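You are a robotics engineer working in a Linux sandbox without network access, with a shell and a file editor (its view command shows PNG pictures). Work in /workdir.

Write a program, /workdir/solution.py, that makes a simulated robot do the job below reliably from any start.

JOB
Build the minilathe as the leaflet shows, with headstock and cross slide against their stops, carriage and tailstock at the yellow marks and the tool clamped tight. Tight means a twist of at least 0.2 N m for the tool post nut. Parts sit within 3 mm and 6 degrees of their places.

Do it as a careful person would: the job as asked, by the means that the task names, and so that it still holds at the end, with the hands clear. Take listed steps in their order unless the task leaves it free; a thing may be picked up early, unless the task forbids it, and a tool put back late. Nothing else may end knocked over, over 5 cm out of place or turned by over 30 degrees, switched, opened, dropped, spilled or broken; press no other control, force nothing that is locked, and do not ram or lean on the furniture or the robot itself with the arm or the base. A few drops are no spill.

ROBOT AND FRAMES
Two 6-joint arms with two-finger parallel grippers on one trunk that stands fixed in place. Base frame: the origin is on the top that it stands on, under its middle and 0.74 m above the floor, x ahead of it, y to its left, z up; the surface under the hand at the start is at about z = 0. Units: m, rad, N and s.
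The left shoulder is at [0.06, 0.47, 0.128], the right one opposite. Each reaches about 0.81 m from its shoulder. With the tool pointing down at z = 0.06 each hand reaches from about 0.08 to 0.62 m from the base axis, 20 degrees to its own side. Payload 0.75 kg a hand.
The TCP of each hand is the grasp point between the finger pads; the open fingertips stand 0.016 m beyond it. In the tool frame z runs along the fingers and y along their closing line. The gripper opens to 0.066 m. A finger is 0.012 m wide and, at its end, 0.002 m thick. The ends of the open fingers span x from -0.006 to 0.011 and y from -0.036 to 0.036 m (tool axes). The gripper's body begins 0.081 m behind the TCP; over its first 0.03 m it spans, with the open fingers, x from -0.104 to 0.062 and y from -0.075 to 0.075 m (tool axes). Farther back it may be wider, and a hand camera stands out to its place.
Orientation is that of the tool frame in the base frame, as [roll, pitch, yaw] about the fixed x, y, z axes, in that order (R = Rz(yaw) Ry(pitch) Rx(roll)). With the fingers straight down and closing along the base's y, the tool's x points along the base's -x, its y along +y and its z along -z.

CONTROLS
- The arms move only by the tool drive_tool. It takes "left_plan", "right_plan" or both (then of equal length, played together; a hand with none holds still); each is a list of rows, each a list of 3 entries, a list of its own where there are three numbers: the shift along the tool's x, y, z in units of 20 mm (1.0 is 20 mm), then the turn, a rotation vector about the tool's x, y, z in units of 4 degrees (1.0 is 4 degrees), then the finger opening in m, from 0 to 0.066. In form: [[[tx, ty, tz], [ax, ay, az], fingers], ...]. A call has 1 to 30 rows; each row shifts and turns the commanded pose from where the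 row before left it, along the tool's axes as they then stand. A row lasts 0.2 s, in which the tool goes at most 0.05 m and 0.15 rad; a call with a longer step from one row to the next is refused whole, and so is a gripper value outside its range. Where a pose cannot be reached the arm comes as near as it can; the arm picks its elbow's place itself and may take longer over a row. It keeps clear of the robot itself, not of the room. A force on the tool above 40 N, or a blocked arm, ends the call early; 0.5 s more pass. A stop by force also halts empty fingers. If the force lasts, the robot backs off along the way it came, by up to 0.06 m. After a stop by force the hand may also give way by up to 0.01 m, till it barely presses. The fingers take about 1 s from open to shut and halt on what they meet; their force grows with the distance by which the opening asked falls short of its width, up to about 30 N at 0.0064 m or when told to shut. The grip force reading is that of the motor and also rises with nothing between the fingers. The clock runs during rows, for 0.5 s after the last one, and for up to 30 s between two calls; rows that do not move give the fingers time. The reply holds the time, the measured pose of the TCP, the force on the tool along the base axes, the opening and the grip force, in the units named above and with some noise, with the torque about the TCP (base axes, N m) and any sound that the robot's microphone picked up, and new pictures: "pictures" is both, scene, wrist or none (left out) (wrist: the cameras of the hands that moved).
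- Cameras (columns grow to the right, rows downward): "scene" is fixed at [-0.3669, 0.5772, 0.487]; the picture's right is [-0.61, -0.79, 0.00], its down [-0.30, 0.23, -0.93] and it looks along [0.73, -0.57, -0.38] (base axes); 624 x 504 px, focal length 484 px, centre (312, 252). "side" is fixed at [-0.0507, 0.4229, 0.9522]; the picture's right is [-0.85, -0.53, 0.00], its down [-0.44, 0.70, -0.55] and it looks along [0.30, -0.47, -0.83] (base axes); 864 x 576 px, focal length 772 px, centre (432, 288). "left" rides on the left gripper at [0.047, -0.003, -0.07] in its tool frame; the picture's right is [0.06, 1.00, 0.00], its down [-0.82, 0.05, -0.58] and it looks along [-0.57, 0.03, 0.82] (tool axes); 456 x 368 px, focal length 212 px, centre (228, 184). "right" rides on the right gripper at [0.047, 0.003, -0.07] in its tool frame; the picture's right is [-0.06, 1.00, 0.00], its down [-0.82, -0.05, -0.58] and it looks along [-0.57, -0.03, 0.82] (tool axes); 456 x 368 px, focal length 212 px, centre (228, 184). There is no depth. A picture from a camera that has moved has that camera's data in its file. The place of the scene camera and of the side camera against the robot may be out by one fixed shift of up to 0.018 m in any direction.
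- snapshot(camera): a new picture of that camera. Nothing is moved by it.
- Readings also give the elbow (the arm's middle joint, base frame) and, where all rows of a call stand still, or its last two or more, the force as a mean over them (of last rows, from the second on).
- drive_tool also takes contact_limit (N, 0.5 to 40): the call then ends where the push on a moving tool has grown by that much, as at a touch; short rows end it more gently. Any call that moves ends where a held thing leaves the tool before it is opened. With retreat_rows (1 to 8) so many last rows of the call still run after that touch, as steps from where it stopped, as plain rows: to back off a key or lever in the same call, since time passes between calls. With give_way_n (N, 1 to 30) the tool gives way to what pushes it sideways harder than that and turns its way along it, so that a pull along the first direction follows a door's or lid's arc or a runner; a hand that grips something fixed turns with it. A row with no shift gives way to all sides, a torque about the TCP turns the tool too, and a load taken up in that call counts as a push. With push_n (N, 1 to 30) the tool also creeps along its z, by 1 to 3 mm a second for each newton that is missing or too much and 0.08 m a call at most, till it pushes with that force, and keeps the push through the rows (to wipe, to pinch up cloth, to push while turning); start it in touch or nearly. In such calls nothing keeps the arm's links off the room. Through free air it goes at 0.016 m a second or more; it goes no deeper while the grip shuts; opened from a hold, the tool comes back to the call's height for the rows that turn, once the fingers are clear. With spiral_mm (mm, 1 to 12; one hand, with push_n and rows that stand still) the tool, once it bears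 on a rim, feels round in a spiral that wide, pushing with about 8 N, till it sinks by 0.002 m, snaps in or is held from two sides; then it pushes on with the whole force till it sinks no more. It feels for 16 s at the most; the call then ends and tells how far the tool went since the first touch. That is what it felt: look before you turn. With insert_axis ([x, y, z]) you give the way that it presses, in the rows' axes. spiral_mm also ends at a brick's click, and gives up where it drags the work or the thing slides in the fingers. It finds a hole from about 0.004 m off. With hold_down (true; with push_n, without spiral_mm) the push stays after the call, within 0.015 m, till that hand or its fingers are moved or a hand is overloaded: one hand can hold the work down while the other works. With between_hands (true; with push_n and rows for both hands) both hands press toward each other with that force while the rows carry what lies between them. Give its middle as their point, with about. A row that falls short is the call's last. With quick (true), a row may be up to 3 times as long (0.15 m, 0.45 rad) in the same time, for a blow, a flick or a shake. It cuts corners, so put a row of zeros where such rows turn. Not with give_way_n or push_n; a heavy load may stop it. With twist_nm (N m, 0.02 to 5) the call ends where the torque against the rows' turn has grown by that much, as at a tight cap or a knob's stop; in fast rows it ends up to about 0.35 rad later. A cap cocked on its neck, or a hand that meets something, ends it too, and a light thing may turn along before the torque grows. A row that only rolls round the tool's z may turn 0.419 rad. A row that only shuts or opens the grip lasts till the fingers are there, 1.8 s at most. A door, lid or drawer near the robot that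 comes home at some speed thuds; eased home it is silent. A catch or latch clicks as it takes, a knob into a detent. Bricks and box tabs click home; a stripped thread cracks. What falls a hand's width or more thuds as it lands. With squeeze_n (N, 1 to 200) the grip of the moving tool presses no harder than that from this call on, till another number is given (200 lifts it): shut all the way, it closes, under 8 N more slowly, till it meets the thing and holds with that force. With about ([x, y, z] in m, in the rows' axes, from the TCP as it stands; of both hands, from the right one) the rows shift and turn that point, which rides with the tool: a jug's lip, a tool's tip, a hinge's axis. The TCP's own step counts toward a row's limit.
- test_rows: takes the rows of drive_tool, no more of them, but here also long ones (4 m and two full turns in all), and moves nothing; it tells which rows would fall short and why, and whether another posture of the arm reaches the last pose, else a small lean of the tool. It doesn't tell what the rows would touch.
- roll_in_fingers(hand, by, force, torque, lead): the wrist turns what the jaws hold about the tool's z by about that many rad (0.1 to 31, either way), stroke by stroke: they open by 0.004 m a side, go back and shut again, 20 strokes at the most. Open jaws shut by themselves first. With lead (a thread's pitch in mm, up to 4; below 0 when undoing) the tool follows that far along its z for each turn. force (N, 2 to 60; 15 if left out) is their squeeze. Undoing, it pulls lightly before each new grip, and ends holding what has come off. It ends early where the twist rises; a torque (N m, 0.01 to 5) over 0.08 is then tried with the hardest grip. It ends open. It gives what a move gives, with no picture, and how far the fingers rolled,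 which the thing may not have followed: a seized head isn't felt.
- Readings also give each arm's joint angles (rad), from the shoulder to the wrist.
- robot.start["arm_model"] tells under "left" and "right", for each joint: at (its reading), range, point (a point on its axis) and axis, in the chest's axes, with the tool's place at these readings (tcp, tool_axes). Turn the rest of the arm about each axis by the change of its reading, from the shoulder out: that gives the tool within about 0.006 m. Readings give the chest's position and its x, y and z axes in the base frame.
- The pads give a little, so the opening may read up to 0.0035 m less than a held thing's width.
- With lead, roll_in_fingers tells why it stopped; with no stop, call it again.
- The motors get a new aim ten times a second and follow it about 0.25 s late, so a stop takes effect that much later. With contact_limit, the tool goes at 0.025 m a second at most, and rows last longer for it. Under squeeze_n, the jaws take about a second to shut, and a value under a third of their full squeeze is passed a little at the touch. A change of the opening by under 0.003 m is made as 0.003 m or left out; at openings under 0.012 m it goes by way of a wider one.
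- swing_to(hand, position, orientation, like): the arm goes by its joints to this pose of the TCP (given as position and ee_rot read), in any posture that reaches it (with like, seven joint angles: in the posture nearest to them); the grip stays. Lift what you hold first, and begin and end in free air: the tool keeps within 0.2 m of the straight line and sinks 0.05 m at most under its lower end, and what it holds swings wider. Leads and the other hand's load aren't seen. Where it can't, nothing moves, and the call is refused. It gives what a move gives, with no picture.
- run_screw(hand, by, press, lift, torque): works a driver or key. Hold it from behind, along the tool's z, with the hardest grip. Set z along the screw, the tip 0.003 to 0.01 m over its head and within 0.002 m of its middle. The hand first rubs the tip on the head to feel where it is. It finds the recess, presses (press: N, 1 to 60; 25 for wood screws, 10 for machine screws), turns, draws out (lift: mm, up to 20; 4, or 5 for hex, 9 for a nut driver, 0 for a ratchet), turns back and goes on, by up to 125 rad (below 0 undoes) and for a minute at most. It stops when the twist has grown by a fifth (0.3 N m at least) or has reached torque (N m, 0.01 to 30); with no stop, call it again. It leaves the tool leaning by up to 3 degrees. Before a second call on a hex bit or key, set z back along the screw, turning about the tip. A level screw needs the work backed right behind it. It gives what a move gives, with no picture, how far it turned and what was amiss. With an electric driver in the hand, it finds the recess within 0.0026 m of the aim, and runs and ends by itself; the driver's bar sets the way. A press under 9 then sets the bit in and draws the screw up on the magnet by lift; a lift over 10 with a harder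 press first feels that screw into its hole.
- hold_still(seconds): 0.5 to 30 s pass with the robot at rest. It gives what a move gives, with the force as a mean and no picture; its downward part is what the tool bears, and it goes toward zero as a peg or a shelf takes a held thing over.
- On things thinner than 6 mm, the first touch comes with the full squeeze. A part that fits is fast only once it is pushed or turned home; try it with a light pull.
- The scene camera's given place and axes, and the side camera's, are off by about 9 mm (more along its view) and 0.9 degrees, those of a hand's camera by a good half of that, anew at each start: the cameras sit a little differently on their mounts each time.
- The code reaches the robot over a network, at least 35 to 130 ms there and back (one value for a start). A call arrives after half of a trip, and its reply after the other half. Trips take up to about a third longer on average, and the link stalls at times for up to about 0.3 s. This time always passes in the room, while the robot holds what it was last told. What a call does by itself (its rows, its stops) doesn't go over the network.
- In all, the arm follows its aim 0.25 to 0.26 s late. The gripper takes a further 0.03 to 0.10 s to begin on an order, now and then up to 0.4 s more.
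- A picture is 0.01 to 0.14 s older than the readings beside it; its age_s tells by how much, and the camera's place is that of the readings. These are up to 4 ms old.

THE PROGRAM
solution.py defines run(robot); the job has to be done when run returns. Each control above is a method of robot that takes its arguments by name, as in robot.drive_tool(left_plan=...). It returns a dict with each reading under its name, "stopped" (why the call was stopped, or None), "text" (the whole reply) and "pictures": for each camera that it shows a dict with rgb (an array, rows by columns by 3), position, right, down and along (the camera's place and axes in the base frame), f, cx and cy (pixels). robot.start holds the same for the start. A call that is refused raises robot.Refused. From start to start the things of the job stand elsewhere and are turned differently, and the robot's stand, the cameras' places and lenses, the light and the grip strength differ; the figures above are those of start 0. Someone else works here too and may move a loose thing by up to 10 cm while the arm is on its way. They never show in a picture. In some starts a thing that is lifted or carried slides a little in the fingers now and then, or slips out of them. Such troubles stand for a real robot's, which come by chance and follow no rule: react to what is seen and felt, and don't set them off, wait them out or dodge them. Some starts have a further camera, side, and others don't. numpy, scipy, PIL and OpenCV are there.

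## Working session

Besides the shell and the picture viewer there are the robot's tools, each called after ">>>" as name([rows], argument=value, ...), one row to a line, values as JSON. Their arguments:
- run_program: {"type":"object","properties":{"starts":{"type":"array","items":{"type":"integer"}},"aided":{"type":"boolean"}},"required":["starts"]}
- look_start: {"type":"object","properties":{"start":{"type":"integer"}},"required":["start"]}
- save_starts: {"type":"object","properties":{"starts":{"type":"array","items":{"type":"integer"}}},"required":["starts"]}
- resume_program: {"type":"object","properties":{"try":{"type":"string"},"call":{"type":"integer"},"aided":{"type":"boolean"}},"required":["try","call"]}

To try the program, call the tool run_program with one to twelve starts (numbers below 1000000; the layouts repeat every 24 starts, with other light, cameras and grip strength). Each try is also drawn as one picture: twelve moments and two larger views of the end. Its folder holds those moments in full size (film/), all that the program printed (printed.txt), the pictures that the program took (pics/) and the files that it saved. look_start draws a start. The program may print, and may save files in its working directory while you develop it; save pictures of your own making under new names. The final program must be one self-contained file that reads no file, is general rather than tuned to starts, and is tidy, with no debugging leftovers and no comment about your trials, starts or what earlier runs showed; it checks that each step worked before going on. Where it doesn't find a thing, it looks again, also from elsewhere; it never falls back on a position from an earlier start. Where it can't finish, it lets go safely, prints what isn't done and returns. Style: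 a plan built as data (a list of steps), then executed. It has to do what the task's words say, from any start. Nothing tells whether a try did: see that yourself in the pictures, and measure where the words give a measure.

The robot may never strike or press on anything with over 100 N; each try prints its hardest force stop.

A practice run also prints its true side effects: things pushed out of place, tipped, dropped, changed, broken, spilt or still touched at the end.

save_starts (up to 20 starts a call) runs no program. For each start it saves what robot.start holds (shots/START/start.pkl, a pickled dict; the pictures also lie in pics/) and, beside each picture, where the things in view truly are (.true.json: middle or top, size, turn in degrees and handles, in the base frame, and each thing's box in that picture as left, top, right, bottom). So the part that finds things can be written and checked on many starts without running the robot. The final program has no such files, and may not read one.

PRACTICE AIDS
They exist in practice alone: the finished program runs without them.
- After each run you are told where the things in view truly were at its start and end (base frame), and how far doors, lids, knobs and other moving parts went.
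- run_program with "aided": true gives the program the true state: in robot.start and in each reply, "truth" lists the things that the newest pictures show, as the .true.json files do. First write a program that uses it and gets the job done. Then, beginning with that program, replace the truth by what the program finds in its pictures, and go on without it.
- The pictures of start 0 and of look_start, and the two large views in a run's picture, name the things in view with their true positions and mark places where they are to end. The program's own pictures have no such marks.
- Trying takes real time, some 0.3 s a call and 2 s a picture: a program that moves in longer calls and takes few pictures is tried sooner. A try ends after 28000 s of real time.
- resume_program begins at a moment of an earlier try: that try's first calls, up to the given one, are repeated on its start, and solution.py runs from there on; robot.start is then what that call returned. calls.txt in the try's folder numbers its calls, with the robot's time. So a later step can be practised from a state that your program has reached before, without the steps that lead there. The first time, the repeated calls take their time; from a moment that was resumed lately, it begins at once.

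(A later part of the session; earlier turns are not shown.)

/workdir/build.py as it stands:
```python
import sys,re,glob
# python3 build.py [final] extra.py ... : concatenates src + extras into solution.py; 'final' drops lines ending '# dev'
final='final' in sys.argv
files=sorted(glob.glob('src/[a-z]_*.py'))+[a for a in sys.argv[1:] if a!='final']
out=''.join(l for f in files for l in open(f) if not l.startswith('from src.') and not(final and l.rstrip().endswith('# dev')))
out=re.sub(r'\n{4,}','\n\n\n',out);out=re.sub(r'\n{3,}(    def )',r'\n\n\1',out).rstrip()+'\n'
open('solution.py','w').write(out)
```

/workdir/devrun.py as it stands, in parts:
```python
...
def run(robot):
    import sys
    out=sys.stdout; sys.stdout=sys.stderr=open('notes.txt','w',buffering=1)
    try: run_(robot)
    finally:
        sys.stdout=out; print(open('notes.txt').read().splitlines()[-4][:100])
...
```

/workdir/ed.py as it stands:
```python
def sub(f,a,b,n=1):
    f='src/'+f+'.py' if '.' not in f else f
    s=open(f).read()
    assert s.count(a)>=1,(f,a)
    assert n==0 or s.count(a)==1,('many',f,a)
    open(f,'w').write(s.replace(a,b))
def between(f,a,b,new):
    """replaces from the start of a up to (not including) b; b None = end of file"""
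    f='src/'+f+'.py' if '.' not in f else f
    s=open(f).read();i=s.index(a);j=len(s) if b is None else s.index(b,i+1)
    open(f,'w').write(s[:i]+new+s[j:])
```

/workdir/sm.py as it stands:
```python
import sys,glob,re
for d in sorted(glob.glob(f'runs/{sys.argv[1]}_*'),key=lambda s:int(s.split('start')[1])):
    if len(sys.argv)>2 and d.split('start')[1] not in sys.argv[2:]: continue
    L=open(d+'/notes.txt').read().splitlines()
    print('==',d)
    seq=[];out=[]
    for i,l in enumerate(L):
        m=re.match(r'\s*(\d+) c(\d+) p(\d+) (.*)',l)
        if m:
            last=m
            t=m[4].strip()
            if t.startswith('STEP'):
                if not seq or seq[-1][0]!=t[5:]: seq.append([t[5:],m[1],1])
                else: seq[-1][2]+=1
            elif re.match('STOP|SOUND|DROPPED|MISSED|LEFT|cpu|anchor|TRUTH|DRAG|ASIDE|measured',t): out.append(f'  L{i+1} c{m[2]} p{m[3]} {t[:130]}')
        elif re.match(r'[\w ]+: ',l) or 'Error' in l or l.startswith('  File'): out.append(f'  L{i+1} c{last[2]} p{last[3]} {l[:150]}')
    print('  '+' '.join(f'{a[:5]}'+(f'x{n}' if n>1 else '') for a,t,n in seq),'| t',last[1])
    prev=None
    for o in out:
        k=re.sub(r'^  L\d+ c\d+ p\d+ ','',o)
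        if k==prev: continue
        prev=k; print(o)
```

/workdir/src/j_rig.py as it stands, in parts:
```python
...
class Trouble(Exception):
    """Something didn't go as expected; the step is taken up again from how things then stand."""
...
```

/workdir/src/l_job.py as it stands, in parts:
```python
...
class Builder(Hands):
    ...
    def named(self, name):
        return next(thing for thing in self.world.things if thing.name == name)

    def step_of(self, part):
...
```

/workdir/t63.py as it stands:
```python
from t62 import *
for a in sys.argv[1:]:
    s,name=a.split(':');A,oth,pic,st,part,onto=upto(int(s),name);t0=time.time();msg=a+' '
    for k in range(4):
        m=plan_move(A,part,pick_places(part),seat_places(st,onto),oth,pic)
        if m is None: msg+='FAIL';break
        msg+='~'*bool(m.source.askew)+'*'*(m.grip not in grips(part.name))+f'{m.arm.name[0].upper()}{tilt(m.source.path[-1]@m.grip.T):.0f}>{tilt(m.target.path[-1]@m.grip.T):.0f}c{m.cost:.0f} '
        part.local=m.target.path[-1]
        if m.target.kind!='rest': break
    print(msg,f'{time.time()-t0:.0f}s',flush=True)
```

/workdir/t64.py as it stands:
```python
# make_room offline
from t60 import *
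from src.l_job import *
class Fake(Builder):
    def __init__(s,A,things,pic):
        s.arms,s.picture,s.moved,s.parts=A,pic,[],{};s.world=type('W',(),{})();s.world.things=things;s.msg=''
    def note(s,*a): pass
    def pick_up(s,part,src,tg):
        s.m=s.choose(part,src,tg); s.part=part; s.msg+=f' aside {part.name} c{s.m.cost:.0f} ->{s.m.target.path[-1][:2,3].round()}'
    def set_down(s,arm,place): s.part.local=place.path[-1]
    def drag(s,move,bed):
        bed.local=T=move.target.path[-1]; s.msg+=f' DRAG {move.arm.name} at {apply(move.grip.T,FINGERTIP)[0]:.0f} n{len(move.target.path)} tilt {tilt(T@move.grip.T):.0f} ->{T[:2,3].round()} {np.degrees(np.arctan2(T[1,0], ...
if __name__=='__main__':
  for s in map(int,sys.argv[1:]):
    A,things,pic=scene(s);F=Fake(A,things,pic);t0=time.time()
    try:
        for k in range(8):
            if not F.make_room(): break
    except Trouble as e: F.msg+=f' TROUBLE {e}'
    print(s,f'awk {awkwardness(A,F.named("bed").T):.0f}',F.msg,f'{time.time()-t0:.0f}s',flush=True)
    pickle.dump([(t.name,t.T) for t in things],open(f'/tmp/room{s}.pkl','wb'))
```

```bash
cd /workdir; python3 - <<'EOF'
from ed import *
sub('l_job','''        return next(thing for thing in self.world.things if thing.name == name)
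''','''        for thing in self.world.things:
            if thing.name == name:
                return thing
        raise Trouble(f"no {name} is to be seen")
''')
EOF
python3 build.py devrun.py
```

```text
(no output)
```

>>> run_program(starts=[28,37,44,42,36,43,45,26,32,30,33,40], aided=true)

```text
start 28: the program ran to its end; ended at 1493 s after 556 calls; force stops 8, the hardest at 42 N; side effects: none; picture: runs/030_start28/film.png
truly, at the start (base frame, m): lathe bed middle [0.168, -0.266, 0.026], turned 178.0 degrees; headstock middle [0.538, -0.405, 0.038], turned -170.0 degrees; spindle gear middle [0.192, 0.225, 0.033], turned -97.0 degrees; motor unit middle [0.315, 0.034, 0.027], turned 61.0 degrees; gear guard middle [0.304, 0.214, 0.078], turned -97.0 degrees; lathe chuck middle [0.226, 0.159, 0.035], turned -99.0 degrees; carriage middle [0.275, -0.407, 0.029], turned -90.0 degrees; cross slide middle [0.105, 0.11, 0.038], turned 97.0 degrees; tool post middle [0.155, -0.087, 0.006], turned -53.0 degrees; turning tool middle [0.441, -0.103, 0.023], turned -83.0 degrees; clamp ring middle [0.414, -0.292, 0.004], turned 7.0 degrees; tailstock middle [0.381, -0.447, 0.046], turned 151.0 degrees; tail centre middle [0.325, -0.504, 0.028], turned 90.0 degrees; end stop middle [0.384, -0.591, 0.021], turned -73.0 degrees; handwheel middle [0.15, 0.17, 0.029], turned -97.0 degrees; handwheel middle [0.235, -0.471, 0.029], turned -94.0 degrees
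truly, at the end (base frame, m): lathe bed middle [0.168, -0.261, 0.026], turned 176.0 degrees; headstock middle [0.267, -0.268, 0.071], turned 176.0 degrees; spindle gear middle [0.3, -0.27, 0.082], turned 86.0 degrees; motor unit middle [0.275, -0.268, 0.12], turned 176.0 degrees; gear guard middle [0.304, -0.271, 0.075], turned 176.0 degrees; lathe chuck middle [0.227, -0.265, 0.081], turned 86.0 degrees; carriage middle [0.275, -0.407, 0.029], turned -90.0 degrees; cross slide middle [0.105, 0.11, 0.038], turned 97.0 degrees; tool post middle [0.399, 0.034, 0.006], turned -105.0 degrees; turning tool middle [0.441, -0.103, 0.023], turned -83.0 degrees; clamp ring middle [0.472, -0.297, 0.004], turned 0.0 degrees; tailstock middle [0.381, -0.447, 0.046], turned 151.0 degrees; tail centre middle [0.325, -0.504, 0.028], turned 90.0 degrees; end stop middle [0.384, -0.591, 0.021], turned -73.0 degrees; handwheel middle [0.15, 0.17, 0.029], turned -97.0 degrees; handwheel middle [0.235, -0.471, 0.029], turned -94.0 degrees
  1492 c556 p401 LEFT ['carriage', 'slide', 'post', 'tool', 'ring', 'nut', 'tailstock', 'centre', 's

start 37: the program ran to its end; ended at 800 s after 219 calls; force stops 0; side effects: none; picture: runs/030_start37/film.png
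truly, at the start (base frame, m): lathe bed middle [0.185, -0.241, 0.026], turned 3.0 degrees; headstock middle [0.544, -0.417, 0.038], turned 157.0 degrees; spindle gear middle [0.319, 0.257, 0.033], turned -90.0 degrees; motor unit middle [0.271, 0.06, 0.02], turned 171.0 degrees; gear guard middle [0.432, 0.261, 0.078], turned -89.0 degrees; lathe chuck middle [0.362, 0.196, 0.035], turned -90.0 degrees; carriage middle [0.398, -0.439, 0.029], turned -137.0 degrees; cross slide middle [0.312, 0.135, 0.038], turned -89.0 degrees; tool post middle [0.384, 0.025, 0.006], turned -147.0 degrees; turning tool middle [0.452, -0.143, 0.023], turned -85.0 degrees; clamp ring middle [0.366, -0.056, 0.004], turned 94.0 degrees; tailstock middle [0.456, -0.585, 0.034], turned -137.0 degrees; tail centre middle [0.323, -0.485, 0.028], turned 91.0 degrees; end stop middle [0.271, -0.553, 0.029], turned -177.0 degrees; handwheel middle [0.285, 0.197, 0.029], turned -89.0 degrees; handwheel middle [0.233, -0.452, 0.029], turned -92.0 degrees
truly, at the end (base frame, m): lathe bed middle [0.228, -0.241, 0.026], turned 4.0 degrees; headstock middle [0.129, -0.248, 0.071], turned 4.0 degrees; spindle gear middle [0.319, 0.257, 0.033], turned -90.0 degrees; motor unit middle [0.271, 0.06, 0.02], turned 171.0 degrees; gear guard middle [0.432, 0.261, 0.078], turned -89.0 degrees; lathe chuck middle [0.362, 0.196, 0.035], turned -90.0 degrees; carriage middle [0.398, -0.439, 0.029], turned -137.0 degrees; cross slide middle [0.312, 0.135, 0.038], turned -89.0 degrees; tool post middle [0.384, 0.025, 0.006], turned -147.0 degrees; turning tool middle [0.452, -0.143, 0.023], turned -85.0 degrees; clamp ring middle [0.366, -0.056, 0.004], turned 94.0 degrees; tailstock middle [0.456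, -0.585, 0.034], turned -137.0 degrees; tail centre middle [0.323, -0.485, 0.028], turned 91.0 degrees; end stop middle [0.271, -0.553, 0.029], turned -177.0 degrees; handwheel middle [0.285, 0.197, 0.029], turned -89.0 degrees; handwheel middle [0.233, -0.452, 0.029], turned -92.0 degrees
   800 c219 p171 LEFT ['gear', 'chuck', 'motor', 'guard', 'carriage', 'slide', 'post', 'tool', 'ring

start 44: the program ran to its end; ended at 1464 s after 519 calls; force stops 0; side effects: none; picture: runs/030_start44/film.png
truly, at the start (base frame, m): lathe bed middle [0.242, -0.059, 0.026], turned -172.0 degrees; headstock middle [0.466, -0.307, 0.023], turned -93.0 degrees; spindle gear middle [0.178, 0.258, 0.033], turned -62.0 degrees; motor unit middle [0.42, 0.179, 0.023], turned -42.0 degrees; gear guard middle [0.28, 0.307, 0.078], turned -65.0 degrees; lathe chuck middle [0.242, 0.22, 0.035], turned -69.0 degrees; carriage middle [0.254, -0.311, 0.029], turned -86.0 degrees; cross slide middle [0.241, 0.083, 0.023], turned -69.0 degrees; tool post middle [0.165, -0.175, 0.006], turned 100.0 degrees; turning tool middle [0.46, -0.052, 0.023], turned -90.0 degrees; clamp ring middle [0.334, -0.208, 0.004], turned 126.0 degrees; tailstock middle [0.296, -0.534, 0.023], turned 9.0 degrees; tail centre middle [0.31, -0.406, 0.028], turned 94.0 degrees; end stop middle [0.238, -0.541, 0.021], turned 72.0 degrees; handwheel middle [0.171, 0.19, 0.029], turned -65.0 degrees; handwheel middle [0.218, -0.377, 0.029], turned -85.0 degrees
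truly, at the end (base frame, m): lathe bed middle [0.262, -0.129, 0.026], turned -146.0 degrees; headstock middle [0.344, -0.073, 0.071], turned -146.0 degrees; spindle gear middle [0.371, -0.055, 0.082], turned 124.0 degrees; motor unit middle [0.42, 0.179, 0.023], turned -42.0 degrees; gear guard middle [0.28, 0.307, 0.078], turned -65.0 degrees; lathe chuck middle [0.31, -0.095, 0.082], turned -56.0 degrees; carriage middle [0.254, -0.311, 0.029], turned -86.0 degrees; cross slide middle [0.241, 0.083, 0.023], turned -69.0 degrees; tool post middle [0.479, -0.281, 0.006], turned -16.0 degrees; turning tool middle [0.141, -0.013, 0.004], turned 50.0 degrees; clamp ring middle [0.334, -0.208, 0.004], turned 126.0 degrees; tailstock middle [0.296, -0.534, 0.023], turned 9.0 degrees; tail centre middle [0.31, -0.406, 0.028], turned 94.0 degrees; end stop middle [0.238, -0.541, 0.021], turned 72.0 degrees; handwheel middle [0.171, 0.19, 0.03], turned -65.0 degrees; handwheel middle [0.218, -0.377, 0.029], turned -85.0 degrees
  1464 c519 p401 LEFT ['motor', 'guard', 'carriage', 'slide', 'post', 'tool', 'ring', 'nut', 'tailst

start 42: the program ran to its end; ended at 2160 s after 649 calls; force stops 0; side effects: none; picture: runs/030_start42/film.png
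truly, at the start (base frame, m): lathe bed middle [0.306, -0.041, 0.026], turned 92.0 degrees; headstock middle [0.41, -0.267, 0.038], turned -112.0 degrees; spindle gear middle [0.248, 0.309, 0.033], turned -83.0 degrees; motor unit middle [0.425, 0.137, 0.026], turned 161.0 degrees; gear guard middle [0.361, 0.319, 0.078], turned -86.0 degrees; lathe chuck middle [0.294, 0.251, 0.035], turned -90.0 degrees; carriage middle [0.229, -0.3, 0.029], turned 51.0 degrees; cross slide middle [0.152, 0.121, 0.026], turned 30.0 degrees; tool post middle [0.126, -0.207, 0.006], turned 59.0 degrees; turning tool middle [0.412, -0.027, 0.023], turned -91.0 degrees; clamp ring middle [0.209, -0.169, 0.004], turned -36.0 degrees; tailstock middle [0.487, -0.411, 0.034], turned -60.0 degrees; tail centre middle [0.307, -0.441, 0.028], turned 90.0 degrees; end stop middle [0.256, -0.523, 0.021], turned 18.0 degrees; handwheel middle [0.217, 0.247, 0.029], turned -86.0 degrees; handwheel middle [0.217, -0.407, 0.029], turned -92.0 degrees
truly, at the end (base frame, m): lathe bed middle [0.306, -0.041, 0.026], turned 92.0 degrees; headstock middle [0.309, -0.14, 0.071], turned 92.0 degrees; spindle gear middle [0.31, -0.172, 0.082], turned -83.0 degrees; motor unit middle [0.309, -0.148, 0.12], turned 91.0 degrees; gear guard middle [0.311, -0.176, 0.075], turned 92.0 degrees; lathe chuck middle [0.308, -0.1, 0.081], turned -126.0 degrees; carriage middle [0.306, -0.035, 0.049], turned 92.0 degrees; cross slide middle [0.327, -0.034, 0.074], turned 92.0 degrees; tool post middle [0.332, -0.035, 0.076], turned 94.0 degrees; turning tool middle [0.334, -0.045, 0.078], turned 94.0 degrees; clamp ring middle [0.331, -0.034, 0.086], turned 54.0 degrees; tailstock middle [0.487, -0.411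, 0.034], turned -60.0 degrees; tail centre middle [0.307, -0.441, 0.028], turned 90.0 degrees; end stop middle [0.256, -0.523, 0.021], turned 18.0 degrees; handwheel middle [0.217, 0.248, 0.029], turned -86.0 degrees; handwheel middle [0.217, -0.407, 0.029], turned -89.0 degrees
  2154 c648 p529 LEFT ['nut', 'tailstock', 'centre', 'stop', 'wheel', 'wheel']

start 36: the program ran to its end; ended at 1067 s after 420 calls; force stops 0; side effects: none; picture: runs/030_start36/film.png
truly, at the start (base frame, m): lathe bed middle [0.282, -0.054, 0.026], turned -90.0 degrees; headstock middle [0.345, -0.328, 0.05], turned -48.0 degrees; spindle gear middle [0.247, 0.3, 0.033], turned -85.0 degrees; motor unit middle [0.437, 0.144, 0.026], turned 155.0 degrees; gear guard middle [0.36, 0.302, 0.078], turned -90.0 degrees; lathe chuck middle [0.289, 0.238, 0.035], turned -95.0 degrees; carriage middle [0.206, -0.302, 0.029], turned -81.0 degrees; cross slide middle [0.119, 0.184, 0.026], turned 163.0 degrees; tool post middle [0.419, 0.077, 0.006], turned -48.0 degrees; turning tool middle [0.41, -0.052, 0.023], turned -90.0 degrees; clamp ring middle [0.102, -0.079, 0.004], turned -123.0 degrees; tailstock middle [0.392, -0.432, 0.046], turned -93.0 degrees; tail centre middle [0.323, -0.412, 0.028], turned 87.0 degrees; end stop middle [0.206, -0.531, 0.021], turned -25.0 degrees; handwheel middle [0.212, 0.24, 0.029], turned -90.0 degrees; handwheel middle [0.235, -0.373, 0.029], turned -99.0 degrees
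truly, at the end (base frame, m): lathe bed middle [0.282, -0.054, 0.026], turned -90.0 degrees; headstock middle [0.282, 0.045, 0.071], turned -90.0 degrees; motor unit middle [0.282, 0.053, 0.12], turned -90.0 degrees; gear guard middle [0.282, 0.082, 0.075], turned -90.0 degrees; lathe chuck middle [0.282, 0.005, 0.081], turned 53.0 degrees; carriage middle [0.283, -0.059, 0.049], turned -90.0 degrees; cross slide middle [0.261, -0.06, 0.074], turned -90.0 degrees; tool post middle [0.257, -0.06, 0.076], turned -90.0 degrees; turning tool middle [0.254, -0.05, 0.078], turned -90.0 degrees; clamp ring middle [0.102, -0.079, 0.004], turned -123.0 degrees; tailstock middle [0.392, -0.432, 0.046], turned -93.0 degrees; tail centre middle [0.323, -0.412, 0.028], turned 87.0 degrees; end stop middle [0.206, -0.531, 0.021], turned -25.0 degrees; handwheel middle [0.212, 0.24, 0.029], turned -90.0 degrees; handwheel middle [0.235, -0.373, 0.029], turned -101.0 degrees; tool post nut middle [0.437, -0.226, 0.007], turned 49.0 degrees
  1067 c420 p327 LEFT ['ring', 'nut', 'tailstock', 'centre', 'stop', 'wheel', 'wheel']

start 43: the program ran to its end; ended at 1325 s after 437 calls; force stops 0; side effects: kl nut is still touched; picture: runs/030_start43/film.png
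truly, at the start (base frame, m): lathe bed middle [0.332, -0.054, 0.026], turned -90.0 degrees; headstock middle [0.342, -0.358, 0.051], turned -108.0 degrees; spindle gear middle [0.317, 0.286, 0.033], turned -90.0 degrees; motor unit middle [0.514, 0.323, 0.02], turned 95.0 degrees; gear guard middle [0.43, 0.288, 0.078], turned -90.0 degrees; lathe chuck middle [0.359, 0.224, 0.035], turned -92.0 degrees; carriage middle [0.249, -0.287, 0.017], turned -2.0 degrees; cross slide middle [0.157, 0.178, 0.026], turned -96.0 degrees; tool post middle [0.232, -0.026, 0.006], turned 9.0 degrees; turning tool middle [0.445, -0.124, 0.023], turned -95.0 degrees; clamp ring middle [0.436, -0.261, 0.016], turned -168.0 degrees; tailstock middle [0.525, -0.39, 0.034], turned 58.0 degrees; tail centre middle [0.306, -0.449, 0.028], turned 88.0 degrees; end stop middle [0.265, -0.413, 0.033], turned 166.0 degrees; handwheel middle [0.282, 0.226, 0.029], turned -90.0 degrees; handwheel middle [0.218, -0.411, 0.029], turned -96.0 degrees
truly, at the end (base frame, m): lathe bed middle [0.332, -0.054, 0.026], turned -90.0 degrees; headstock middle [0.332, 0.045, 0.071], turned -90.0 degrees; spindle gear middle [0.332, 0.078, 0.082], turned 93.0 degrees; motor unit middle [0.332, 0.053, 0.12], turned -90.0 degrees; gear guard middle [0.332, 0.082, 0.075], turned -90.0 degrees; lathe chuck middle [0.331, 0.005, 0.081], turned 49.0 degrees; carriage middle [0.332, -0.06, 0.049], turned -89.0 degrees; cross slide middle [0.31, -0.06, 0.074], turned -89.0 degrees; tool post middle [0.305, -0.06, 0.076], turned -90.0 degrees; turning tool middle [0.303, -0.05, 0.078], turned -90.0 degrees; clamp ring middle [0.305, -0.06, 0.086], turned -73.0 degrees; tailstock middle [0.525, -0.39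, 0.034], turned 58.0 degrees; tail centre middle [0.306, -0.449, 0.028], turned 88.0 degrees; end stop middle [0.265, -0.413, 0.033], turned 166.0 degrees; handwheel middle [0.282, 0.226, 0.029], turned -90.0 degrees; handwheel middle [0.218, -0.411, 0.029], turned -92.0 degrees
  1325 c437 p348 LEFT ['nut', 'tailstock', 'centre', 'stop', 'wheel', 'wheel']

start 45: the program ran to its end; ended at 1582 s after 656 calls; force stops 1, the hardest at 65 N; side effects: none; picture: runs/030_start45/film.png
truly, at the start (base frame, m): lathe bed middle [0.282, -0.154, 0.026], turned -90.0 degrees; headstock middle [0.317, -0.437, 0.05], turned -177.0 degrees; spindle gear middle [0.284, 0.19, 0.033], turned -75.0 degrees; motor unit middle [0.454, 0.111, 0.032], turned 90.0 degrees; gear guard middle [0.396, 0.204, 0.078], turned -84.0 degrees; lathe chuck middle [0.332, 0.133, 0.035], turned -90.0 degrees; carriage middle [0.201, -0.385, 0.025], turned -160.0 degrees; cross slide middle [0.117, 0.089, 0.026], turned -29.0 degrees; tool post middle [0.145, -0.261, 0.006], turned -92.0 degrees; turning tool middle [0.39, -0.152, 0.023], turned -89.0 degrees; clamp ring middle [0.433, -0.358, 0.004], turned -118.0 degrees; tailstock middle [0.375, -0.645, 0.023], turned 5.0 degrees; tail centre middle [0.301, -0.541, 0.028], turned 90.0 degrees; end stop middle [0.179, -0.636, 0.021], turned -47.0 degrees; handwheel middle [0.256, 0.127, 0.029], turned -84.0 degrees; handwheel middle [0.211, -0.508, 0.029], turned -89.0 degrees
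truly, at the end (base frame, m): lathe bed middle [0.282, -0.154, 0.026], turned -90.0 degrees; headstock middle [0.283, -0.055, 0.071], turned -90.0 degrees; spindle gear middle [0.283, -0.022, 0.082], turned 0.0 degrees; motor unit middle [0.282, -0.047, 0.12], turned -90.0 degrees; gear guard middle [0.282, -0.018, 0.075], turned -90.0 degrees; lathe chuck middle [0.283, -0.095, 0.082], turned 180.0 degrees; carriage middle [0.282, -0.159, 0.049], turned -91.0 degrees; cross slide middle [0.261, -0.159, 0.074], turned -91.0 degrees; tool post middle [0.256, -0.159, 0.076], turned -92.0 degrees; turning tool middle [0.255, -0.15, 0.078], turned -92.0 degrees; clamp ring middle [0.256, -0.159, 0.086], turned 80.0 degrees; tailstock middle [0.283, -0.257, 0.066], turned -90.0 degrees; tail centre middle [0.301, -0.541, 0.028], turned 91.0 degrees; end stop middle [0.179, -0.636, 0.021], turned -47.0 degrees; handwheel middle [0.256, 0.126, 0.029], turned -84.0 degrees; handwheel middle [0.211, -0.508, 0.029], turned -89.0 degrees
  1575 c655 p511 LEFT ['centre', 'stop', 'wheel', 'wheel']

start 26: the program ran to its end; ended at 951 s after 354 calls; force stops 0; side effects: none; picture: runs/030_start26/film.png
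truly, at the start (base frame, m): lathe bed middle [0.332, -0.104, 0.026], turned -90.0 degrees; headstock middle [0.423, -0.477, 0.05], turned -50.0 degrees; spindle gear middle [0.291, 0.244, 0.033], turned -89.0 degrees; motor unit middle [0.414, 0.165, 0.032], turned 37.0 degrees; gear guard middle [0.404, 0.239, 0.078], turned -93.0 degrees; lathe chuck middle [0.329, 0.18, 0.035], turned -98.0 degrees; carriage middle [0.233, -0.345, 0.022], turned 88.0 degrees; cross slide middle [0.274, 0.123, 0.038], turned -93.0 degrees; tool post middle [0.166, -0.204, 0.006], turned 161.0 degrees; turning tool middle [0.463, -0.177, 0.023], turned -87.0 degrees; clamp ring middle [0.243, -0.139, 0.004], turned 149.0 degrees; tailstock middle [0.332, -0.599, 0.034], turned 141.0 degrees; tail centre middle [0.352, -0.51, 0.028], turned 89.0 degrees; end stop middle [0.193, -0.546, 0.021], turned 12.0 degrees; handwheel middle [0.253, 0.186, 0.029], turned -93.0 degrees; handwheel middle [0.262, -0.476, 0.029], turned -98.0 degrees
truly, at the end (base frame, m): lathe bed middle [0.332, -0.104, 0.026], turned -90.0 degrees; headstock middle [0.332, -0.006, 0.071], turned -91.0 degrees; spindle gear middle [0.333, 0.027, 0.082], turned -1.0 degrees; motor unit middle [0.332, 0.002, 0.12], turned -92.0 degrees; gear guard middle [0.332, 0.032, 0.075], turned -90.0 degrees; lathe chuck middle [0.331, -0.046, 0.082], turned -1.0 degrees; carriage middle [0.332, -0.11, 0.049], turned -90.0 degrees; cross slide middle [0.311, -0.11, 0.074], turned -89.0 degrees; tool post middle [0.306, -0.11, 0.076], turned -89.0 degrees; turning tool middle [0.463, -0.177, 0.023], turned -87.0 degrees; clamp ring middle [0.243, -0.139, 0.004], turned 149.0 degrees; tailstock middle [0.332, -0.599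, 0.034], turned 141.0 degrees; tail centre middle [0.352, -0.51, 0.028], turned 90.0 degrees; end stop middle [0.193, -0.546, 0.021], turned 12.0 degrees; handwheel middle [0.253, 0.186, 0.029], turned -93.0 degrees; handwheel middle [0.262, -0.476, 0.029], turned -90.0 degrees
   951 c354 p288 LEFT ['headstock', 'tool', 'ring', 'nut', 'tailstock', 'centre', 'stop', 'wheel', '

start 32: the program ran to its end; ended at 422 s after 85 calls; force stops 0; side effects: none; picture: runs/030_start32/film.png
truly, at the start (base frame, m): lathe bed middle [0.201, -0.153, 0.026], turned -123.0 degrees; headstock middle [0.379, -0.496, 0.05], turned -92.0 degrees; spindle gear middle [0.247, 0.2, 0.033], turned -90.0 degrees; motor unit middle [0.47, 0.094, 0.02], turned 21.0 degrees; gear guard middle [0.36, 0.202, 0.078], turned -90.0 degrees; lathe chuck middle [0.289, 0.138, 0.035], turned -92.0 degrees; carriage middle [0.293, -0.427, 0.029], turned 158.0 degrees; cross slide middle [0.132, 0.081, 0.026], turned 9.0 degrees; tool post middle [0.417, -0.311, 0.018], turned 20.0 degrees; turning tool middle [0.412, -0.216, 0.023], turned -93.0 degrees; clamp ring middle [0.479, -0.466, 0.004], turned -102.0 degrees; tailstock middle [0.356, -0.643, 0.034], turned -48.0 degrees; tail centre middle [0.299, -0.534, 0.028], turned 90.0 degrees; end stop middle [0.19, -0.574, 0.033], turned -173.0 degrees; handwheel middle [0.212, 0.14, 0.029], turned -90.0 degrees; handwheel middle [0.208, -0.501, 0.029], turned -98.0 degrees
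truly, at the end (base frame, m): lathe bed middle [0.201, -0.153, 0.026], turned -123.0 degrees; headstock middle [0.288, -0.298, 0.038], turned -98.0 degrees; spindle gear middle [0.247, 0.2, 0.033], turned -90.0 degrees; motor unit middle [0.47, 0.094, 0.02], turned 21.0 degrees; gear guard middle [0.36, 0.202, 0.078], turned -90.0 degrees; lathe chuck middle [0.289, 0.138, 0.035], turned -92.0 degrees; carriage middle [0.293, -0.427, 0.029], turned 158.0 degrees; cross slide middle [0.132, 0.081, 0.026], turned 9.0 degrees; tool post middle [0.417, -0.311, 0.018], turned 20.0 degrees; turning tool middle [0.412, -0.216, 0.023], turned -93.0 degrees; clamp ring middle [0.479, -0.466, 0.004], turned -102.0 degrees; tailstock middle [0.386, -0.634, 0.034], turned -46.0 degrees; tail centre middle [0.299, -0.534, 0.028], turned 91.0 degrees; end stop middle [0.19, -0.574, 0.033], turned -173.0 degrees; handwheel middle [0.212, 0.14, 0.029], turned -90.0 degrees; handwheel middle [0.208, -0.501, 0.029], turned -89.0 degrees
   422 c85 p67 LEFT ['headstock', 'gear', 'chuck', 'motor', 'guard', 'carriage', 'slide', 'post', 't

start 30: the program ran to its end; ended at 965 s after 285 calls; force stops 9, the hardest at 40 N; side effects: none; picture: runs/030_start30/film.png
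truly, at the start (base frame, m): lathe bed middle [0.229, -0.166, 0.026], turned 73.0 degrees; headstock middle [0.43, -0.425, 0.038], turned -87.0 degrees; spindle gear middle [0.22, 0.241, 0.033], turned -80.0 degrees; motor unit middle [0.385, 0.157, 0.032], turned -93.0 degrees; gear guard middle [0.333, 0.245, 0.078], turned -89.0 degrees; lathe chuck middle [0.263, 0.18, 0.035], turned -96.0 degrees; carriage middle [0.249, -0.402, 0.029], turned -90.0 degrees; cross slide middle [0.228, 0.054, 0.026], turned -103.0 degrees; tool post middle [0.356, -0.022, 0.006], turned 7.0 degrees; turning tool middle [0.428, -0.096, 0.023], turned -91.0 degrees; clamp ring middle [0.446, -0.28, 0.004], turned -48.0 degrees; tailstock middle [0.452, -0.561, 0.034], turned -97.0 degrees; tail centre middle [0.299, -0.5, 0.028], turned 90.0 degrees; end stop middle [0.348, -0.594, 0.021], turned -108.0 degrees; handwheel middle [0.186, 0.181, 0.029], turned -89.0 degrees; handwheel middle [0.209, -0.466, 0.029], turned -91.0 degrees
truly, at the end (base frame, m): lathe bed middle [0.229, -0.166, 0.026], turned 73.0 degrees; headstock middle [0.2, -0.26, 0.071], turned 73.0 degrees; spindle gear middle [0.191, -0.291, 0.082], turned -17.0 degrees; motor unit middle [0.334, -0.186, 0.02], turned -97.0 degrees; gear guard middle [0.333, 0.245, 0.078], turned -89.0 degrees; lathe chuck middle [0.212, -0.222, 0.081], turned 164.0 degrees; carriage middle [0.249, -0.402, 0.029], turned -90.0 degrees; cross slide middle [0.228, 0.054, 0.026], turned -103.0 degrees; tool post middle [0.356, -0.022, 0.006], turned 7.0 degrees; turning tool middle [0.428, -0.096, 0.023], turned -91.0 degrees; clamp ring middle [0.446, -0.28, 0.004], turned -48.0 degrees; tailstock middle [0.452, -0.561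, 0.034], turned -97.0 degrees; tail centre middle [0.299, -0.5, 0.028], turned 90.0 degrees; end stop middle [0.348, -0.594, 0.021], turned -108.0 degrees; handwheel middle [0.186, 0.181, 0.029], turned -89.0 degrees; handwheel middle [0.209, -0.466, 0.029], turned -89.0 degrees
   965 c285 p211 LEFT ['motor', 'guard', 'carriage', 'slide', 'post', 'tool', 'ring', 'nut', 'tailst

start 33: the program ran to its end; ended at 1753 s after 663 calls; force stops 0; side effects: none; picture: runs/030_start33/film.png
truly, at the start (base frame, m): lathe bed middle [0.332, -0.104, 0.026], turned -90.0 degrees; headstock middle [0.454, -0.461, 0.038], turned -13.0 degrees; spindle gear middle [0.287, 0.257, 0.033], turned -84.0 degrees; motor unit middle [0.475, 0.146, 0.027], turned 150.0 degrees; gear guard middle [0.4, 0.26, 0.078], turned -90.0 degrees; lathe chuck middle [0.33, 0.196, 0.035], turned -95.0 degrees; carriage middle [0.316, -0.398, 0.029], turned -152.0 degrees; cross slide middle [0.185, 0.116, 0.026], turned 164.0 degrees; tool post middle [0.223, -0.242, 0.006], turned 16.0 degrees; turning tool middle [0.448, -0.085, 0.023], turned -90.0 degrees; clamp ring middle [0.351, -0.297, 0.004], turned 80.0 degrees; tailstock middle [0.425, -0.596, 0.023], turned -67.0 degrees; tail centre middle [0.296, -0.492, 0.028], turned 85.0 degrees; end stop middle [0.267, -0.601, 0.021], turned 125.0 degrees; handwheel middle [0.253, 0.197, 0.029], turned -90.0 degrees; handwheel middle [0.209, -0.451, 0.029], turned -95.0 degrees
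truly, at the end (base frame, m): lathe bed middle [0.332, -0.104, 0.026], turned -90.0 degrees; headstock middle [0.332, -0.005, 0.071], turned -90.0 degrees; motor unit middle [0.333, 0.003, 0.12], turned -91.0 degrees; gear guard middle [0.332, 0.032, 0.075], turned -90.0 degrees; lathe chuck middle [0.332, -0.045, 0.082], turned 0.0 degrees; carriage middle [0.332, -0.111, 0.049], turned -91.0 degrees; cross slide middle [0.304, -0.11, 0.074], turned -92.0 degrees; tool post middle [0.3, -0.109, 0.076], turned -92.0 degrees; turning tool middle [0.297, -0.099, 0.078], turned -92.0 degrees; clamp ring middle [0.299, -0.11, 0.086], turned 169.0 degrees; tailstock middle [0.425, -0.596, 0.023], turned -67.0 degrees; tail centre middle [0.296, -0.492, 0.028], turned 86.0 degrees; end stop middle [0.267, -0.601, 0.021], turned 125.0 degrees; handwheel middle [0.253, 0.197, 0.029], turned -90.0 degrees; handwheel middle [0.209, -0.451, 0.03], turned -74.0 degrees; tool post nut middle [0.299, -0.11, 0.096], turned 132.0 degrees
  1745 c662 p523 LEFT ['post', 'ring', 'nut', 'tailstock', 'centre', 'stop', 'wheel', 'wheel']

start 40: the program ran to its end; ended at 985 s after 348 calls; force stops 0; side effects: none; picture: runs/030_start40/film.png
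truly, at the start (base frame, m): lathe bed middle [0.231, -0.152, 0.026], turned -35.0 degrees; headstock middle [0.5, -0.408, 0.038], turned -34.0 degrees; spindle gear middle [0.272, 0.264, 0.033], turned -86.0 degrees; motor unit middle [0.466, 0.137, 0.026], turned 119.0 degrees; gear guard middle [0.385, 0.266, 0.078], turned -90.0 degrees; lathe chuck middle [0.313, 0.203, 0.035], turned -95.0 degrees; carriage middle [0.293, -0.359, 0.029], turned -159.0 degrees; cross slide middle [0.192, 0.08, 0.026], turned 57.0 degrees; tool post middle [0.496, 0.029, 0.006], turned 92.0 degrees; turning tool middle [0.455, -0.087, 0.023], turned -91.0 degrees; clamp ring middle [0.321, 0.018, 0.004], turned -176.0 degrees; tailstock middle [0.377, -0.444, 0.046], turned -5.0 degrees; tail centre middle [0.325, -0.519, 0.028], turned 68.0 degrees; end stop middle [0.266, -0.546, 0.033], turned -8.0 degrees; handwheel middle [0.236, 0.205, 0.029], turned -90.0 degrees; handwheel middle [0.254, -0.454, 0.029], turned -110.0 degrees
truly, at the end (base frame, m): lathe bed middle [0.231, -0.152, 0.026], turned -35.0 degrees; headstock middle [0.15, -0.095, 0.071], turned -35.0 degrees; spindle gear middle [0.12, -0.075, 0.082], turned 55.0 degrees; motor unit middle [0.143, -0.091, 0.12], turned -35.0 degrees; gear guard middle [0.12, -0.075, 0.075], turned -35.0 degrees; lathe chuck middle [0.183, -0.118, 0.081], turned -125.0 degrees; carriage middle [0.236, -0.155, 0.049], turned -35.0 degrees; cross slide middle [0.224, -0.172, 0.074], turned -35.0 degrees; tool post middle [0.496, 0.029, 0.006], turned 92.0 degrees; turning tool middle [0.455, -0.087, 0.023], turned -91.0 degrees; clamp ring middle [0.321, 0.018, 0.004], turned -176.0 degrees; tailstock middle [0.377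, -0.444, 0.046], turned -5.0 degrees; tail centre middle [0.325, -0.519, 0.028], turned 68.0 degrees; end stop middle [0.266, -0.546, 0.033], turned -8.0 degrees; handwheel middle [0.236, 0.205, 0.029], turned -90.0 degrees; handwheel middle [0.254, -0.454, 0.029], turned -113.0 degrees
   985 c348 p273 LEFT ['post', 'tool', 'ring', 'nut', 'tailstock', 'centre', 'stop', 'wheel', 'wheel
```

```bash
cd /workdir; python3 sm.py 030
```

```text
== runs/030_start26
  headsx2 gear heads chuck gear motor gear guard carrix2 gear slide post heads | t 951
  L185 c278 p228 carriage: the carriage doesn't go in
  L206 c301 p247 gear: the gear can't be reached
  L248 c353 p288   File "solution.py", line 2811, in run_
  L251 c353 p288   File "solution.py", line 2708, in build
  L254 c353 p288   File "solution.py", line 2636, in advance
  L257 c353 p288   File "solution.py", line 2575, in pick_up
  L260 c353 p288   File "solution.py", line 2146, in take
  L263 c353 p288   File "solution.py", line 1159, in other_way_round
  L266 c353 p288   File "solution.py", line 1157, in borne
  L268 c353 p288   File "solution.py", line 1157, in <genexpr>
  L271 c353 p288   File "solution.py", line 549, in match
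  L274 c353 p288 AttributeError: 'Edges' object has no attribute 'places'
  L275 c354 p288 LEFT ['headstock', 'tool', 'ring', 'nut', 'tailstock', 'centre', 'stop', 'wheel', 'wheel']
  L277 c354 p288 TRUTH chuck:[ 1.8 -1.   0.3] tool:[ 76.9 158.8 -54.6] ring:[ 29.  -63.2 -81.6] nut:? tailstock:[391.7  -0.  -32.2] y-129 t0 centre
  L278 c354 p288 cpu 321 rss 272 real 2253
== runs/030_start28
  headsx11 gearx2 heads gear heads chuckx4 motor guardx2 carrix9 | t 1492
  L25 c104 p86 DRAG right 16 [[  -0.31   -0.95    0.    274.48]
  L27 c104 p86 ASIDE post
  L38 c124 p101 DRAG right 16 [[  -0.31   -0.95    0.    274.47]
  L40 c124 p101 ASIDE nut
  L51 c143 p116 DRAG right 16 [[  -0.31   -0.95    0.    274.42]
  L55 c153 p122 STOP stopped in row 3 (right hand): the force on the tool passed its limit at 40 N (the readings are from after the stop); the com
  L56 c153 p122 making room: the right arm stopped short
  L58 c157 p124 DRAG right 16 [[  -0.29   -0.96    0.    276.37]
  L62 c168 p129 STOP stopped in row 3 (right hand): the force on the tool passed its limit at 40 N (the readings are from after the stop); the com
  L63 c168 p129 making room: the right arm stopped short
  L65 c172 p131 DRAG right 16 [[  -0.29   -0.96    0.    276.43]
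  L69 c185 p138 STOP stopped in row 3 (right hand): the force on the tool passed its limit at 42 N (the readings are from after the stop); the com
  L70 c185 p138 making room: the right arm stopped short
  L72 c189 p140 DRAG right 16 [[  -0.29   -0.96    0.    276.4 ]
  L76 c202 p147 STOP stopped in row 3 (right hand): the force on the tool passed its limit at 40 N (the readings are from after the stop); the com
  L77 c202 p147 making room: the right arm stopped short
  L79 c206 p149 DRAG right 16 [[  -0.29   -0.96    0.    276.56]
  L83 c217 p154 STOP stopped in row 3 (right hand): the force on the tool passed its limit at 40 N (the readings are from after the stop); the com
  L84 c217 p154 making room: the right arm stopped short
  L86 c221 p156 DRAG right 16 [[  -0.29   -0.96    0.    276.65]
  L90 c232 p161 STOP stopped in row 3 (right hand): the force on the tool passed its limit at 42 N (the readings are from after the stop); the com
  L91 c232 p161 making room: the right arm stopped short
  L93 c236 p163 DRAG right 16 [[  -0.29   -0.96    0.    276.81]
  L97 c248 p169 STOP stopped in row 3 (right hand): the force on the tool passed its limit at 40 N (the readings are from after the stop); the com
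  L98 c248 p169 making room: the right arm stopped short
  L220 c435 p310 chuck: the left arm can't reach
  L223 c437 p310 STOP stopped in row 6 (left hand): the force on the tool passed its limit at 40 N (the readings are from after the stop); the comm
  L224 c437 p310 chuck: the left arm stopped short
  L297 c554 p401 carriage: the carriage can't be reached
  L314 c556 p401 LEFT ['carriage', 'slide', 'post', 'tool', 'ring', 'nut', 'tailstock', 'centre', 'stop', 'wheel', 'wheel']
  L316 c556 p401 TRUTH carriage:[-122.9  138.2  -20.2] y94 t0 slide:[  82.7 -344.4  -36. ] y-79 t14 post:[-215.9 -284.6  -69.7] y79 t0 tool:[-257.4
  L317 c556 p401 cpu 383 rss 286 real 3024
== runs/030_start30
  headsx2 gearx3 heads chuck heads motorx9 | t 965
  L130 c256 p203 STOP stopped in row 4 (right hand): the force on the tool passed its limit at 40 N (the readings are from after the stop); the com
  L131 c256 p203 motor: the right arm stopped short
  L134 c258 p203 STOP stopped in row 4 (right hand): the force on the tool passed its limit at 40 N (the readings are from after the stop); the com
  L135 c258 p203 motor: the right arm stopped short
  L138 c260 p203 STOP stopped in row 4 (right hand): the force on the tool passed its limit at 40 N (the readings are from after the stop); the com
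  L139 c260 p203 motor: the right arm stopped short
  L142 c262 p203 STOP stopped in row 4 (right hand): the force on the tool passed its limit at 40 N (the readings are from after the stop); the com
  L143 c262 p203 motor: the right arm stopped short
  L146 c264 p203 STOP stopped in row 3 (right hand): the force on the tool passed its limit at 40 N (the readings are from after the stop); the com
  L147 c264 p203 motor: the right arm stopped short
  L150 c266 p203 STOP stopped in row 4 (right hand): the force on the tool passed its limit at 40 N (the readings are from after the stop); the com
  L151 c266 p203 motor: the right arm stopped short
  L154 c268 p203 STOP stopped in row 4 (right hand): the force on the tool passed its limit at 40 N (the readings are from after the stop); the com
  L155 c268 p203 motor: the right arm stopped short
  L158 c270 p203 STOP stopped in row 6 (right hand): the force on the tool passed its limit at 40 N (the readings are from after the stop); the com
  L159 c270 p203 motor: the right arm stopped short
  L162 c272 p203 STOP stopped in row 4 (right hand): the force on the tool passed its limit at 40 N (the readings are from after the stop); the com
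  L163 c272 p203 motor: the right arm stopped short
  L167 c285 p211 LEFT ['motor', 'guard', 'carriage', 'slide', 'post', 'tool', 'ring', 'nut', 'tailstock', 'centre', 'stop', 'wheel', 'wheel']
  L169 c285 p211 TRUTH motor:[ 118.8 -106.3  -99.7] y-170 t0 guard:[559.4  20.7   2.6] y-162 t0 carriage:[-225.8  -88.1  -20.2] y-163 t0 slide:[204
  L170 c285 p211 cpu 258 rss 286 real 2078
== runs/030_start32
  headsx2 | t 422
  L34 c74 p59   File "solution.py", line 2811, in run_
  L37 c74 p59   File "solution.py", line 2708, in build
  L40 c74 p59   File "solution.py", line 2639, in advance
  L43 c74 p59   File "solution.py", line 2347, in mount
  L46 c74 p59   File "solution.py", line 2229, in bring
  L49 c74 p59   File "solution.py", line 1954, in go
  L51 c74 p59   File "solution.py", line 1900, in drive
  L54 c74 p59   File "solution.py", line 2803, in send
  L56 c74 p59   File "solution.py", line 1895, in send
  L59 c74 p59   File "solution.py", line 1923, in see
  L62 c74 p59 KeyError: Thing(name='wheel', shape=<<run_path>.Shape object at 0x7fca80acbe50>, local=array([[ -0.01,  -0.01,  -1.  , 221.31],
  L74 c85 p67 LEFT ['headstock', 'gear', 'chuck', 'motor', 'guard', 'carriage', 'slide', 'post', 'tool', 'ring', 'nut', 'tailstock', 'centre', '
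  L76 c85 p67 TRUTH headstock:[173.7 151.9 -33. ] y25 t0 gear:[-189.9 -153.7  -48.7] chuck:[-232.2  -84.7  -46.7] motor:[-246.5   91.1  -99.7] y
  L77 c85 p67 cpu 149 rss 267 real 1049
== runs/030_start33
  headsx3 gearx2 chuck motorx2 guard carri slidex2 carri post carri tool ring nutx10 carri slide nutx4 | t 1745
  L372 c541 p427 STOP stopped in row 7 (right hand): the held thing left the tool; the commanded pose is now the measured one sition: [-0.0001, 0.0
  L373 c541 p427 nut: the right arm stopped short
  L374 c542 p427 DROPPED nut [ 297.68 -120.39   98.52]
  L375 c542 p427 MISSED [('nut', inf)]
  L379 c586 p466 nut: no nut is to be seen
  L380 c586 p466 MISSED [('nut', inf)]
  L435 c660 p520   File "solution.py", line 2811, in run_
  L438 c660 p520   File "solution.py", line 2708, in build
  L441 c660 p520   File "solution.py", line 2639, in advance
  L444 c660 p520   File "solution.py", line 2355, in mount
  L447 c660 p520   File "solution.py", line 2407, in screw
  L450 c660 p520   File "solution.py", line 2398, in wind_back
  L453 c660 p520   File "solution.py", line 2159, in close_in
  L456 c660 p520   File "solution.py", line 1968, in shift_to
  L459 c660 p520   File "solution.py", line 1900, in drive
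  L462 c660 p520   File "solution.py", line 2803, in send
  L464 c660 p520   File "solution.py", line 1878, in send
  L475 c660 p520   File "solution.py", line 2797, in _alarm
  L479 c662 p523 LEFT ['post', 'ring', 'nut', 'tailstock', 'centre', 'stop', 'wheel', 'wheel']
  L481 c662 p523 TRUTH slide:[-0.  -6.7 -0. ] post:[-1.  -6.2  0.3] tool:[-1.1 -7.2  0.4] ring:[-0.  -7.2  0.4] nut:? tailstock:[388.7  93.  -43.2]
  L482 c662 p523 cpu 395 rss 275 real 3901
== runs/030_start36
  headsx4 gear heads gear heads chuck motor guard carri slidex2 postx3 tool ring | t 1067
  L22 c68 p53 ASIDE ring
  L23 c68 p53 making room: the ring can't be reached
  L25 c68 p53 ASIDE ring
  L26 c68 p53 making room: the ring can't be reached
  L274 c419 p327   File "solution.py", line 2811, in run_
  L277 c419 p327   File "solution.py", line 2708, in build
  L280 c419 p327   File "solution.py", line 2636, in advance
  L283 c419 p327   File "solution.py", line 2573, in pick_up
  L285 c419 p327   File "solution.py", line 2569, in choose
  L288 c419 p327 TypeError: can't multiply sequence by non-int of type 'numpy.bool'
  L289 c420 p327 LEFT ['ring', 'nut', 'tailstock', 'centre', 'stop', 'wheel', 'wheel']
  L291 c420 p327 TRUTH ring:[  19.  -154.2  -81.6] nut:? tailstock:[274.7 110.  -20.2] centre:[281.5  41.  -53.8] stop:[332.7 -76.   -9.9] y65 t0 w
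  L292 c420 p327 cpu 253 rss 261 real 2388
== runs/030_start37
  headsx4 gearx9 | t 800
  L25 c101 p86 DRAG right 6 [[   1.     -0.05    0.    260.59]
  L59 c161 p123 headstock: the bed isn't where it was
  L65 c178 p136 MISSED [('bed', inf)]
  L93 c217 p171 gear: the gear can't be reached
  L110 c219 p171 LEFT ['gear', 'chuck', 'motor', 'guard', 'carriage', 'slide', 'post', 'tool', 'ring', 'nut', 'tailstock', 'centre', 'stop', 'wheel
  L112 c219 p171 TRUTH gear:[256.8 490.4 -48.7] chuck:[224.  426.6 -46.7] motor:[171.1 297.3 -99.7] y167 t0 guard:[374.5 486.5   2.6] y-93 t0 carri
  L113 c219 p171 cpu 463 rss 289 real 2021
== runs/030_start40
  headsx2 gearx4 heads gear chuck motorx2 guardx2 carri slide post | t 985
  L51 c106 p83 gear: the gear lies the other way round
  L227 c347 p273   File "solution.py", line 2811, in run_
  L230 c347 p273   File "solution.py", line 2708, in build
  L233 c347 p273   File "solution.py", line 2636, in advance
  L236 c347 p273   File "solution.py", line 2573, in pick_up
  L238 c347 p273   File "solution.py", line 2569, in choose
  L241 c347 p273 TypeError: can't multiply sequence by non-int of type 'numpy.bool'
  L242 c348 p273 LEFT ['post', 'tool', 'ring', 'nut', 'tailstock', 'centre', 'stop', 'wheel', 'wheel']
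  L244 c348 p273 TRUTH gear:[-3.8 -0.6  0.3] post:[107.3 326.1 -69.7] y127 t0 tool:[150.1 209.6 -54.6] y-56 t0 ring:[-29.8 216.7 -81.6] nut:? tails
  L245 c348 p273 cpu 227 rss 272 real 2068
== runs/030_start42
  headsx3 gearx2 heads gear heads chuck motor guardx3 carrix2 slide post tool ring | t 2154
  L22 c64 p53 ASIDE tool
  L167 c278 p220 guard: the guard isn't where it was
  L310 c475 p380 MISSED [('headstock', np.float64(180.0))]
  L313 c508 p408 nut: no headstock is to be seen
  L314 c508 p408 MISSED [('gear', inf), ('chuck', inf), ('headstock', inf), ('motor', inf)]
  L317 c542 p436 nut: no headstock is to be seen
  L318 c542 p436 MISSED [('gear', inf), ('chuck', inf), ('headstock', inf), ('motor', inf)]
  L321 c573 p464 nut: no headstock is to be seen
  L322 c573 p464 MISSED [('gear', inf), ('chuck', inf), ('headstock', inf), ('motor', inf)]
  L325 c605 p492 nut: no headstock is to be seen
  L326 c605 p492 MISSED [('gear', inf), ('chuck', inf), ('headstock', inf), ('motor', inf)]
  L329 c636 p520 nut: no headstock is to be seen
  L330 c636 p520 MISSED [('gear', inf), ('chuck', inf), ('headstock', inf), ('motor', inf)]
  L333 c636 p520   File "solution.py", line 2811, in run_
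  L336 c636 p520   File "solution.py", line 2703, in build
  L339 c636 p520   File "solution.py", line 2675, in recover
  L342 c636 p520   File "solution.py", line 2537, in find_again
  L345 c636 p520   File "solution.py", line 2002, in survey
  L348 c636 p520   File "solution.py", line 1954, in go
  L350 c636 p520   File "solution.py", line 1900, in drive
  L353 c636 p520   File "solution.py", line 2803, in send
  L355 c636 p520   File "solution.py", line 1878, in send
  L366 c636 p520   File "solution.py", line 2797, in _alarm
  L370 c648 p529 LEFT ['nut', 'tailstock', 'centre', 'stop', 'wheel', 'wheel']
  L372 c648 p529 TRUTH nut:? tailstock:[-479.4 -168.   -32.2] y-152 t0 centre:[-476.3   13.   -53.8] stop:[-624.3   66.8   -9.9] y-74 t0 wheel:[285
  L373 c648 p529 cpu 414 rss 275 real 3900
== runs/030_start43
  headsx2 gear chuck motorx2 guard carri slide post tool ring nutx9 | t 1325
  L95 c230 p186 motor: the fingers don't get round the motor
  L236 c429 p348 nut: there's no place for the nut
  L253 c437 p348 LEFT ['nut', 'tailstock', 'centre', 'stop', 'wheel', 'wheel']
  L255 c437 p348 TRUTH nut:? tailstock:[232.7 193.  -32.2] y148 t0 centre:[318.5 -26.  -53.8] stop:[214.7 -67.    2.1] y-104 t0 wheel:[-286.    21.
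  L256 c437 p348 cpu 297 rss 287 real 2624
== runs/030_start44
  headsx8 gearx2 heads chuckx8 | t 1464
  L34 c102 p84 DRAG right 7 [[  -0.82    0.58    0.    262.51]
  L36 c102 p84 ASIDE post
  L47 c123 p100 DRAG right 7 [[  -0.82    0.58    0.    262.54]
  L64 c161 p121 DRAG right 2 [[  -0.82    0.58    0.    266.68]
  L71 c178 p131 ASIDE tool
  L178 c343 p253 chuck: the chuck lies the other way round
  L213 c378 p286 chuck: the chuck doesn't go in
  L218 c393 p297 chuck: the chuck can't be reached
  L251 c428 p329 chuck: the chuck doesn't go in
  L260 c435 p335 chuck: the left arm can't reach
  L278 c461 p355 chuck: the chuck isn't where it was
  L286 c476 p367 MISSED [('chuck', inf)]
  L310 c519 p401 LEFT ['motor', 'guard', 'carriage', 'slide', 'post', 'tool', 'ring', 'nut', 'tailstock', 'centre', 'stop', 'wheel', 'wheel']
  L312 c519 p401 TRUTH chuck:[ 1.  -1.3  0.3] motor:[-196.  -167.   -96.7] y104 t6 guard:[-122.7 -351.4    2.6] y81 t0 carriage:[102.4 146.4 -20.2]
  L313 c519 p401 cpu 317 rss 286 real 2929
== runs/030_start45
  headsx2 gear heads chuck motor guard carrix2 slide heads motor post tool ring nutx10 heads guard tailsx4 centr | t 1575
  L412 c581 p457 STOP stopped in row 4 (right hand): the force on the tool passed its limit at 65 N (the readings are from after the stop); the com
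  L413 c581 p457 tailstock: the right arm stopped short
  L458 c653 p511   File "solution.py", line 2811, in run_
  L461 c653 p511   File "solution.py", line 2708, in build
  L464 c653 p511   File "solution.py", line 2636, in advance
  L467 c653 p511   File "solution.py", line 2575, in pick_up
  L470 c653 p511   File "solution.py", line 2144, in take
  L473 c653 p511   File "solution.py", line 2135, in reach_for
  L476 c653 p511   File "solution.py", line 1954, in go
  L478 c653 p511   File "solution.py", line 1900, in drive
  L481 c653 p511   File "solution.py", line 2803, in send
  L483 c653 p511   File "solution.py", line 1878, in send
  L494 c653 p511   File "solution.py", line 2797, in _alarm
  L498 c655 p511 LEFT ['centre', 'stop', 'wheel', 'wheel']
  L500 c655 p511 TRUTH nut:? centre:[310.5  19.  -53.8] stop:[ 337.7 -103.    -9.9] y43 t0 wheel:[-286.    45.3  -35.7] wheel:[228.3 -71.  -52.8]
  L501 c655 p511 cpu 388 rss 262 real 3900
```

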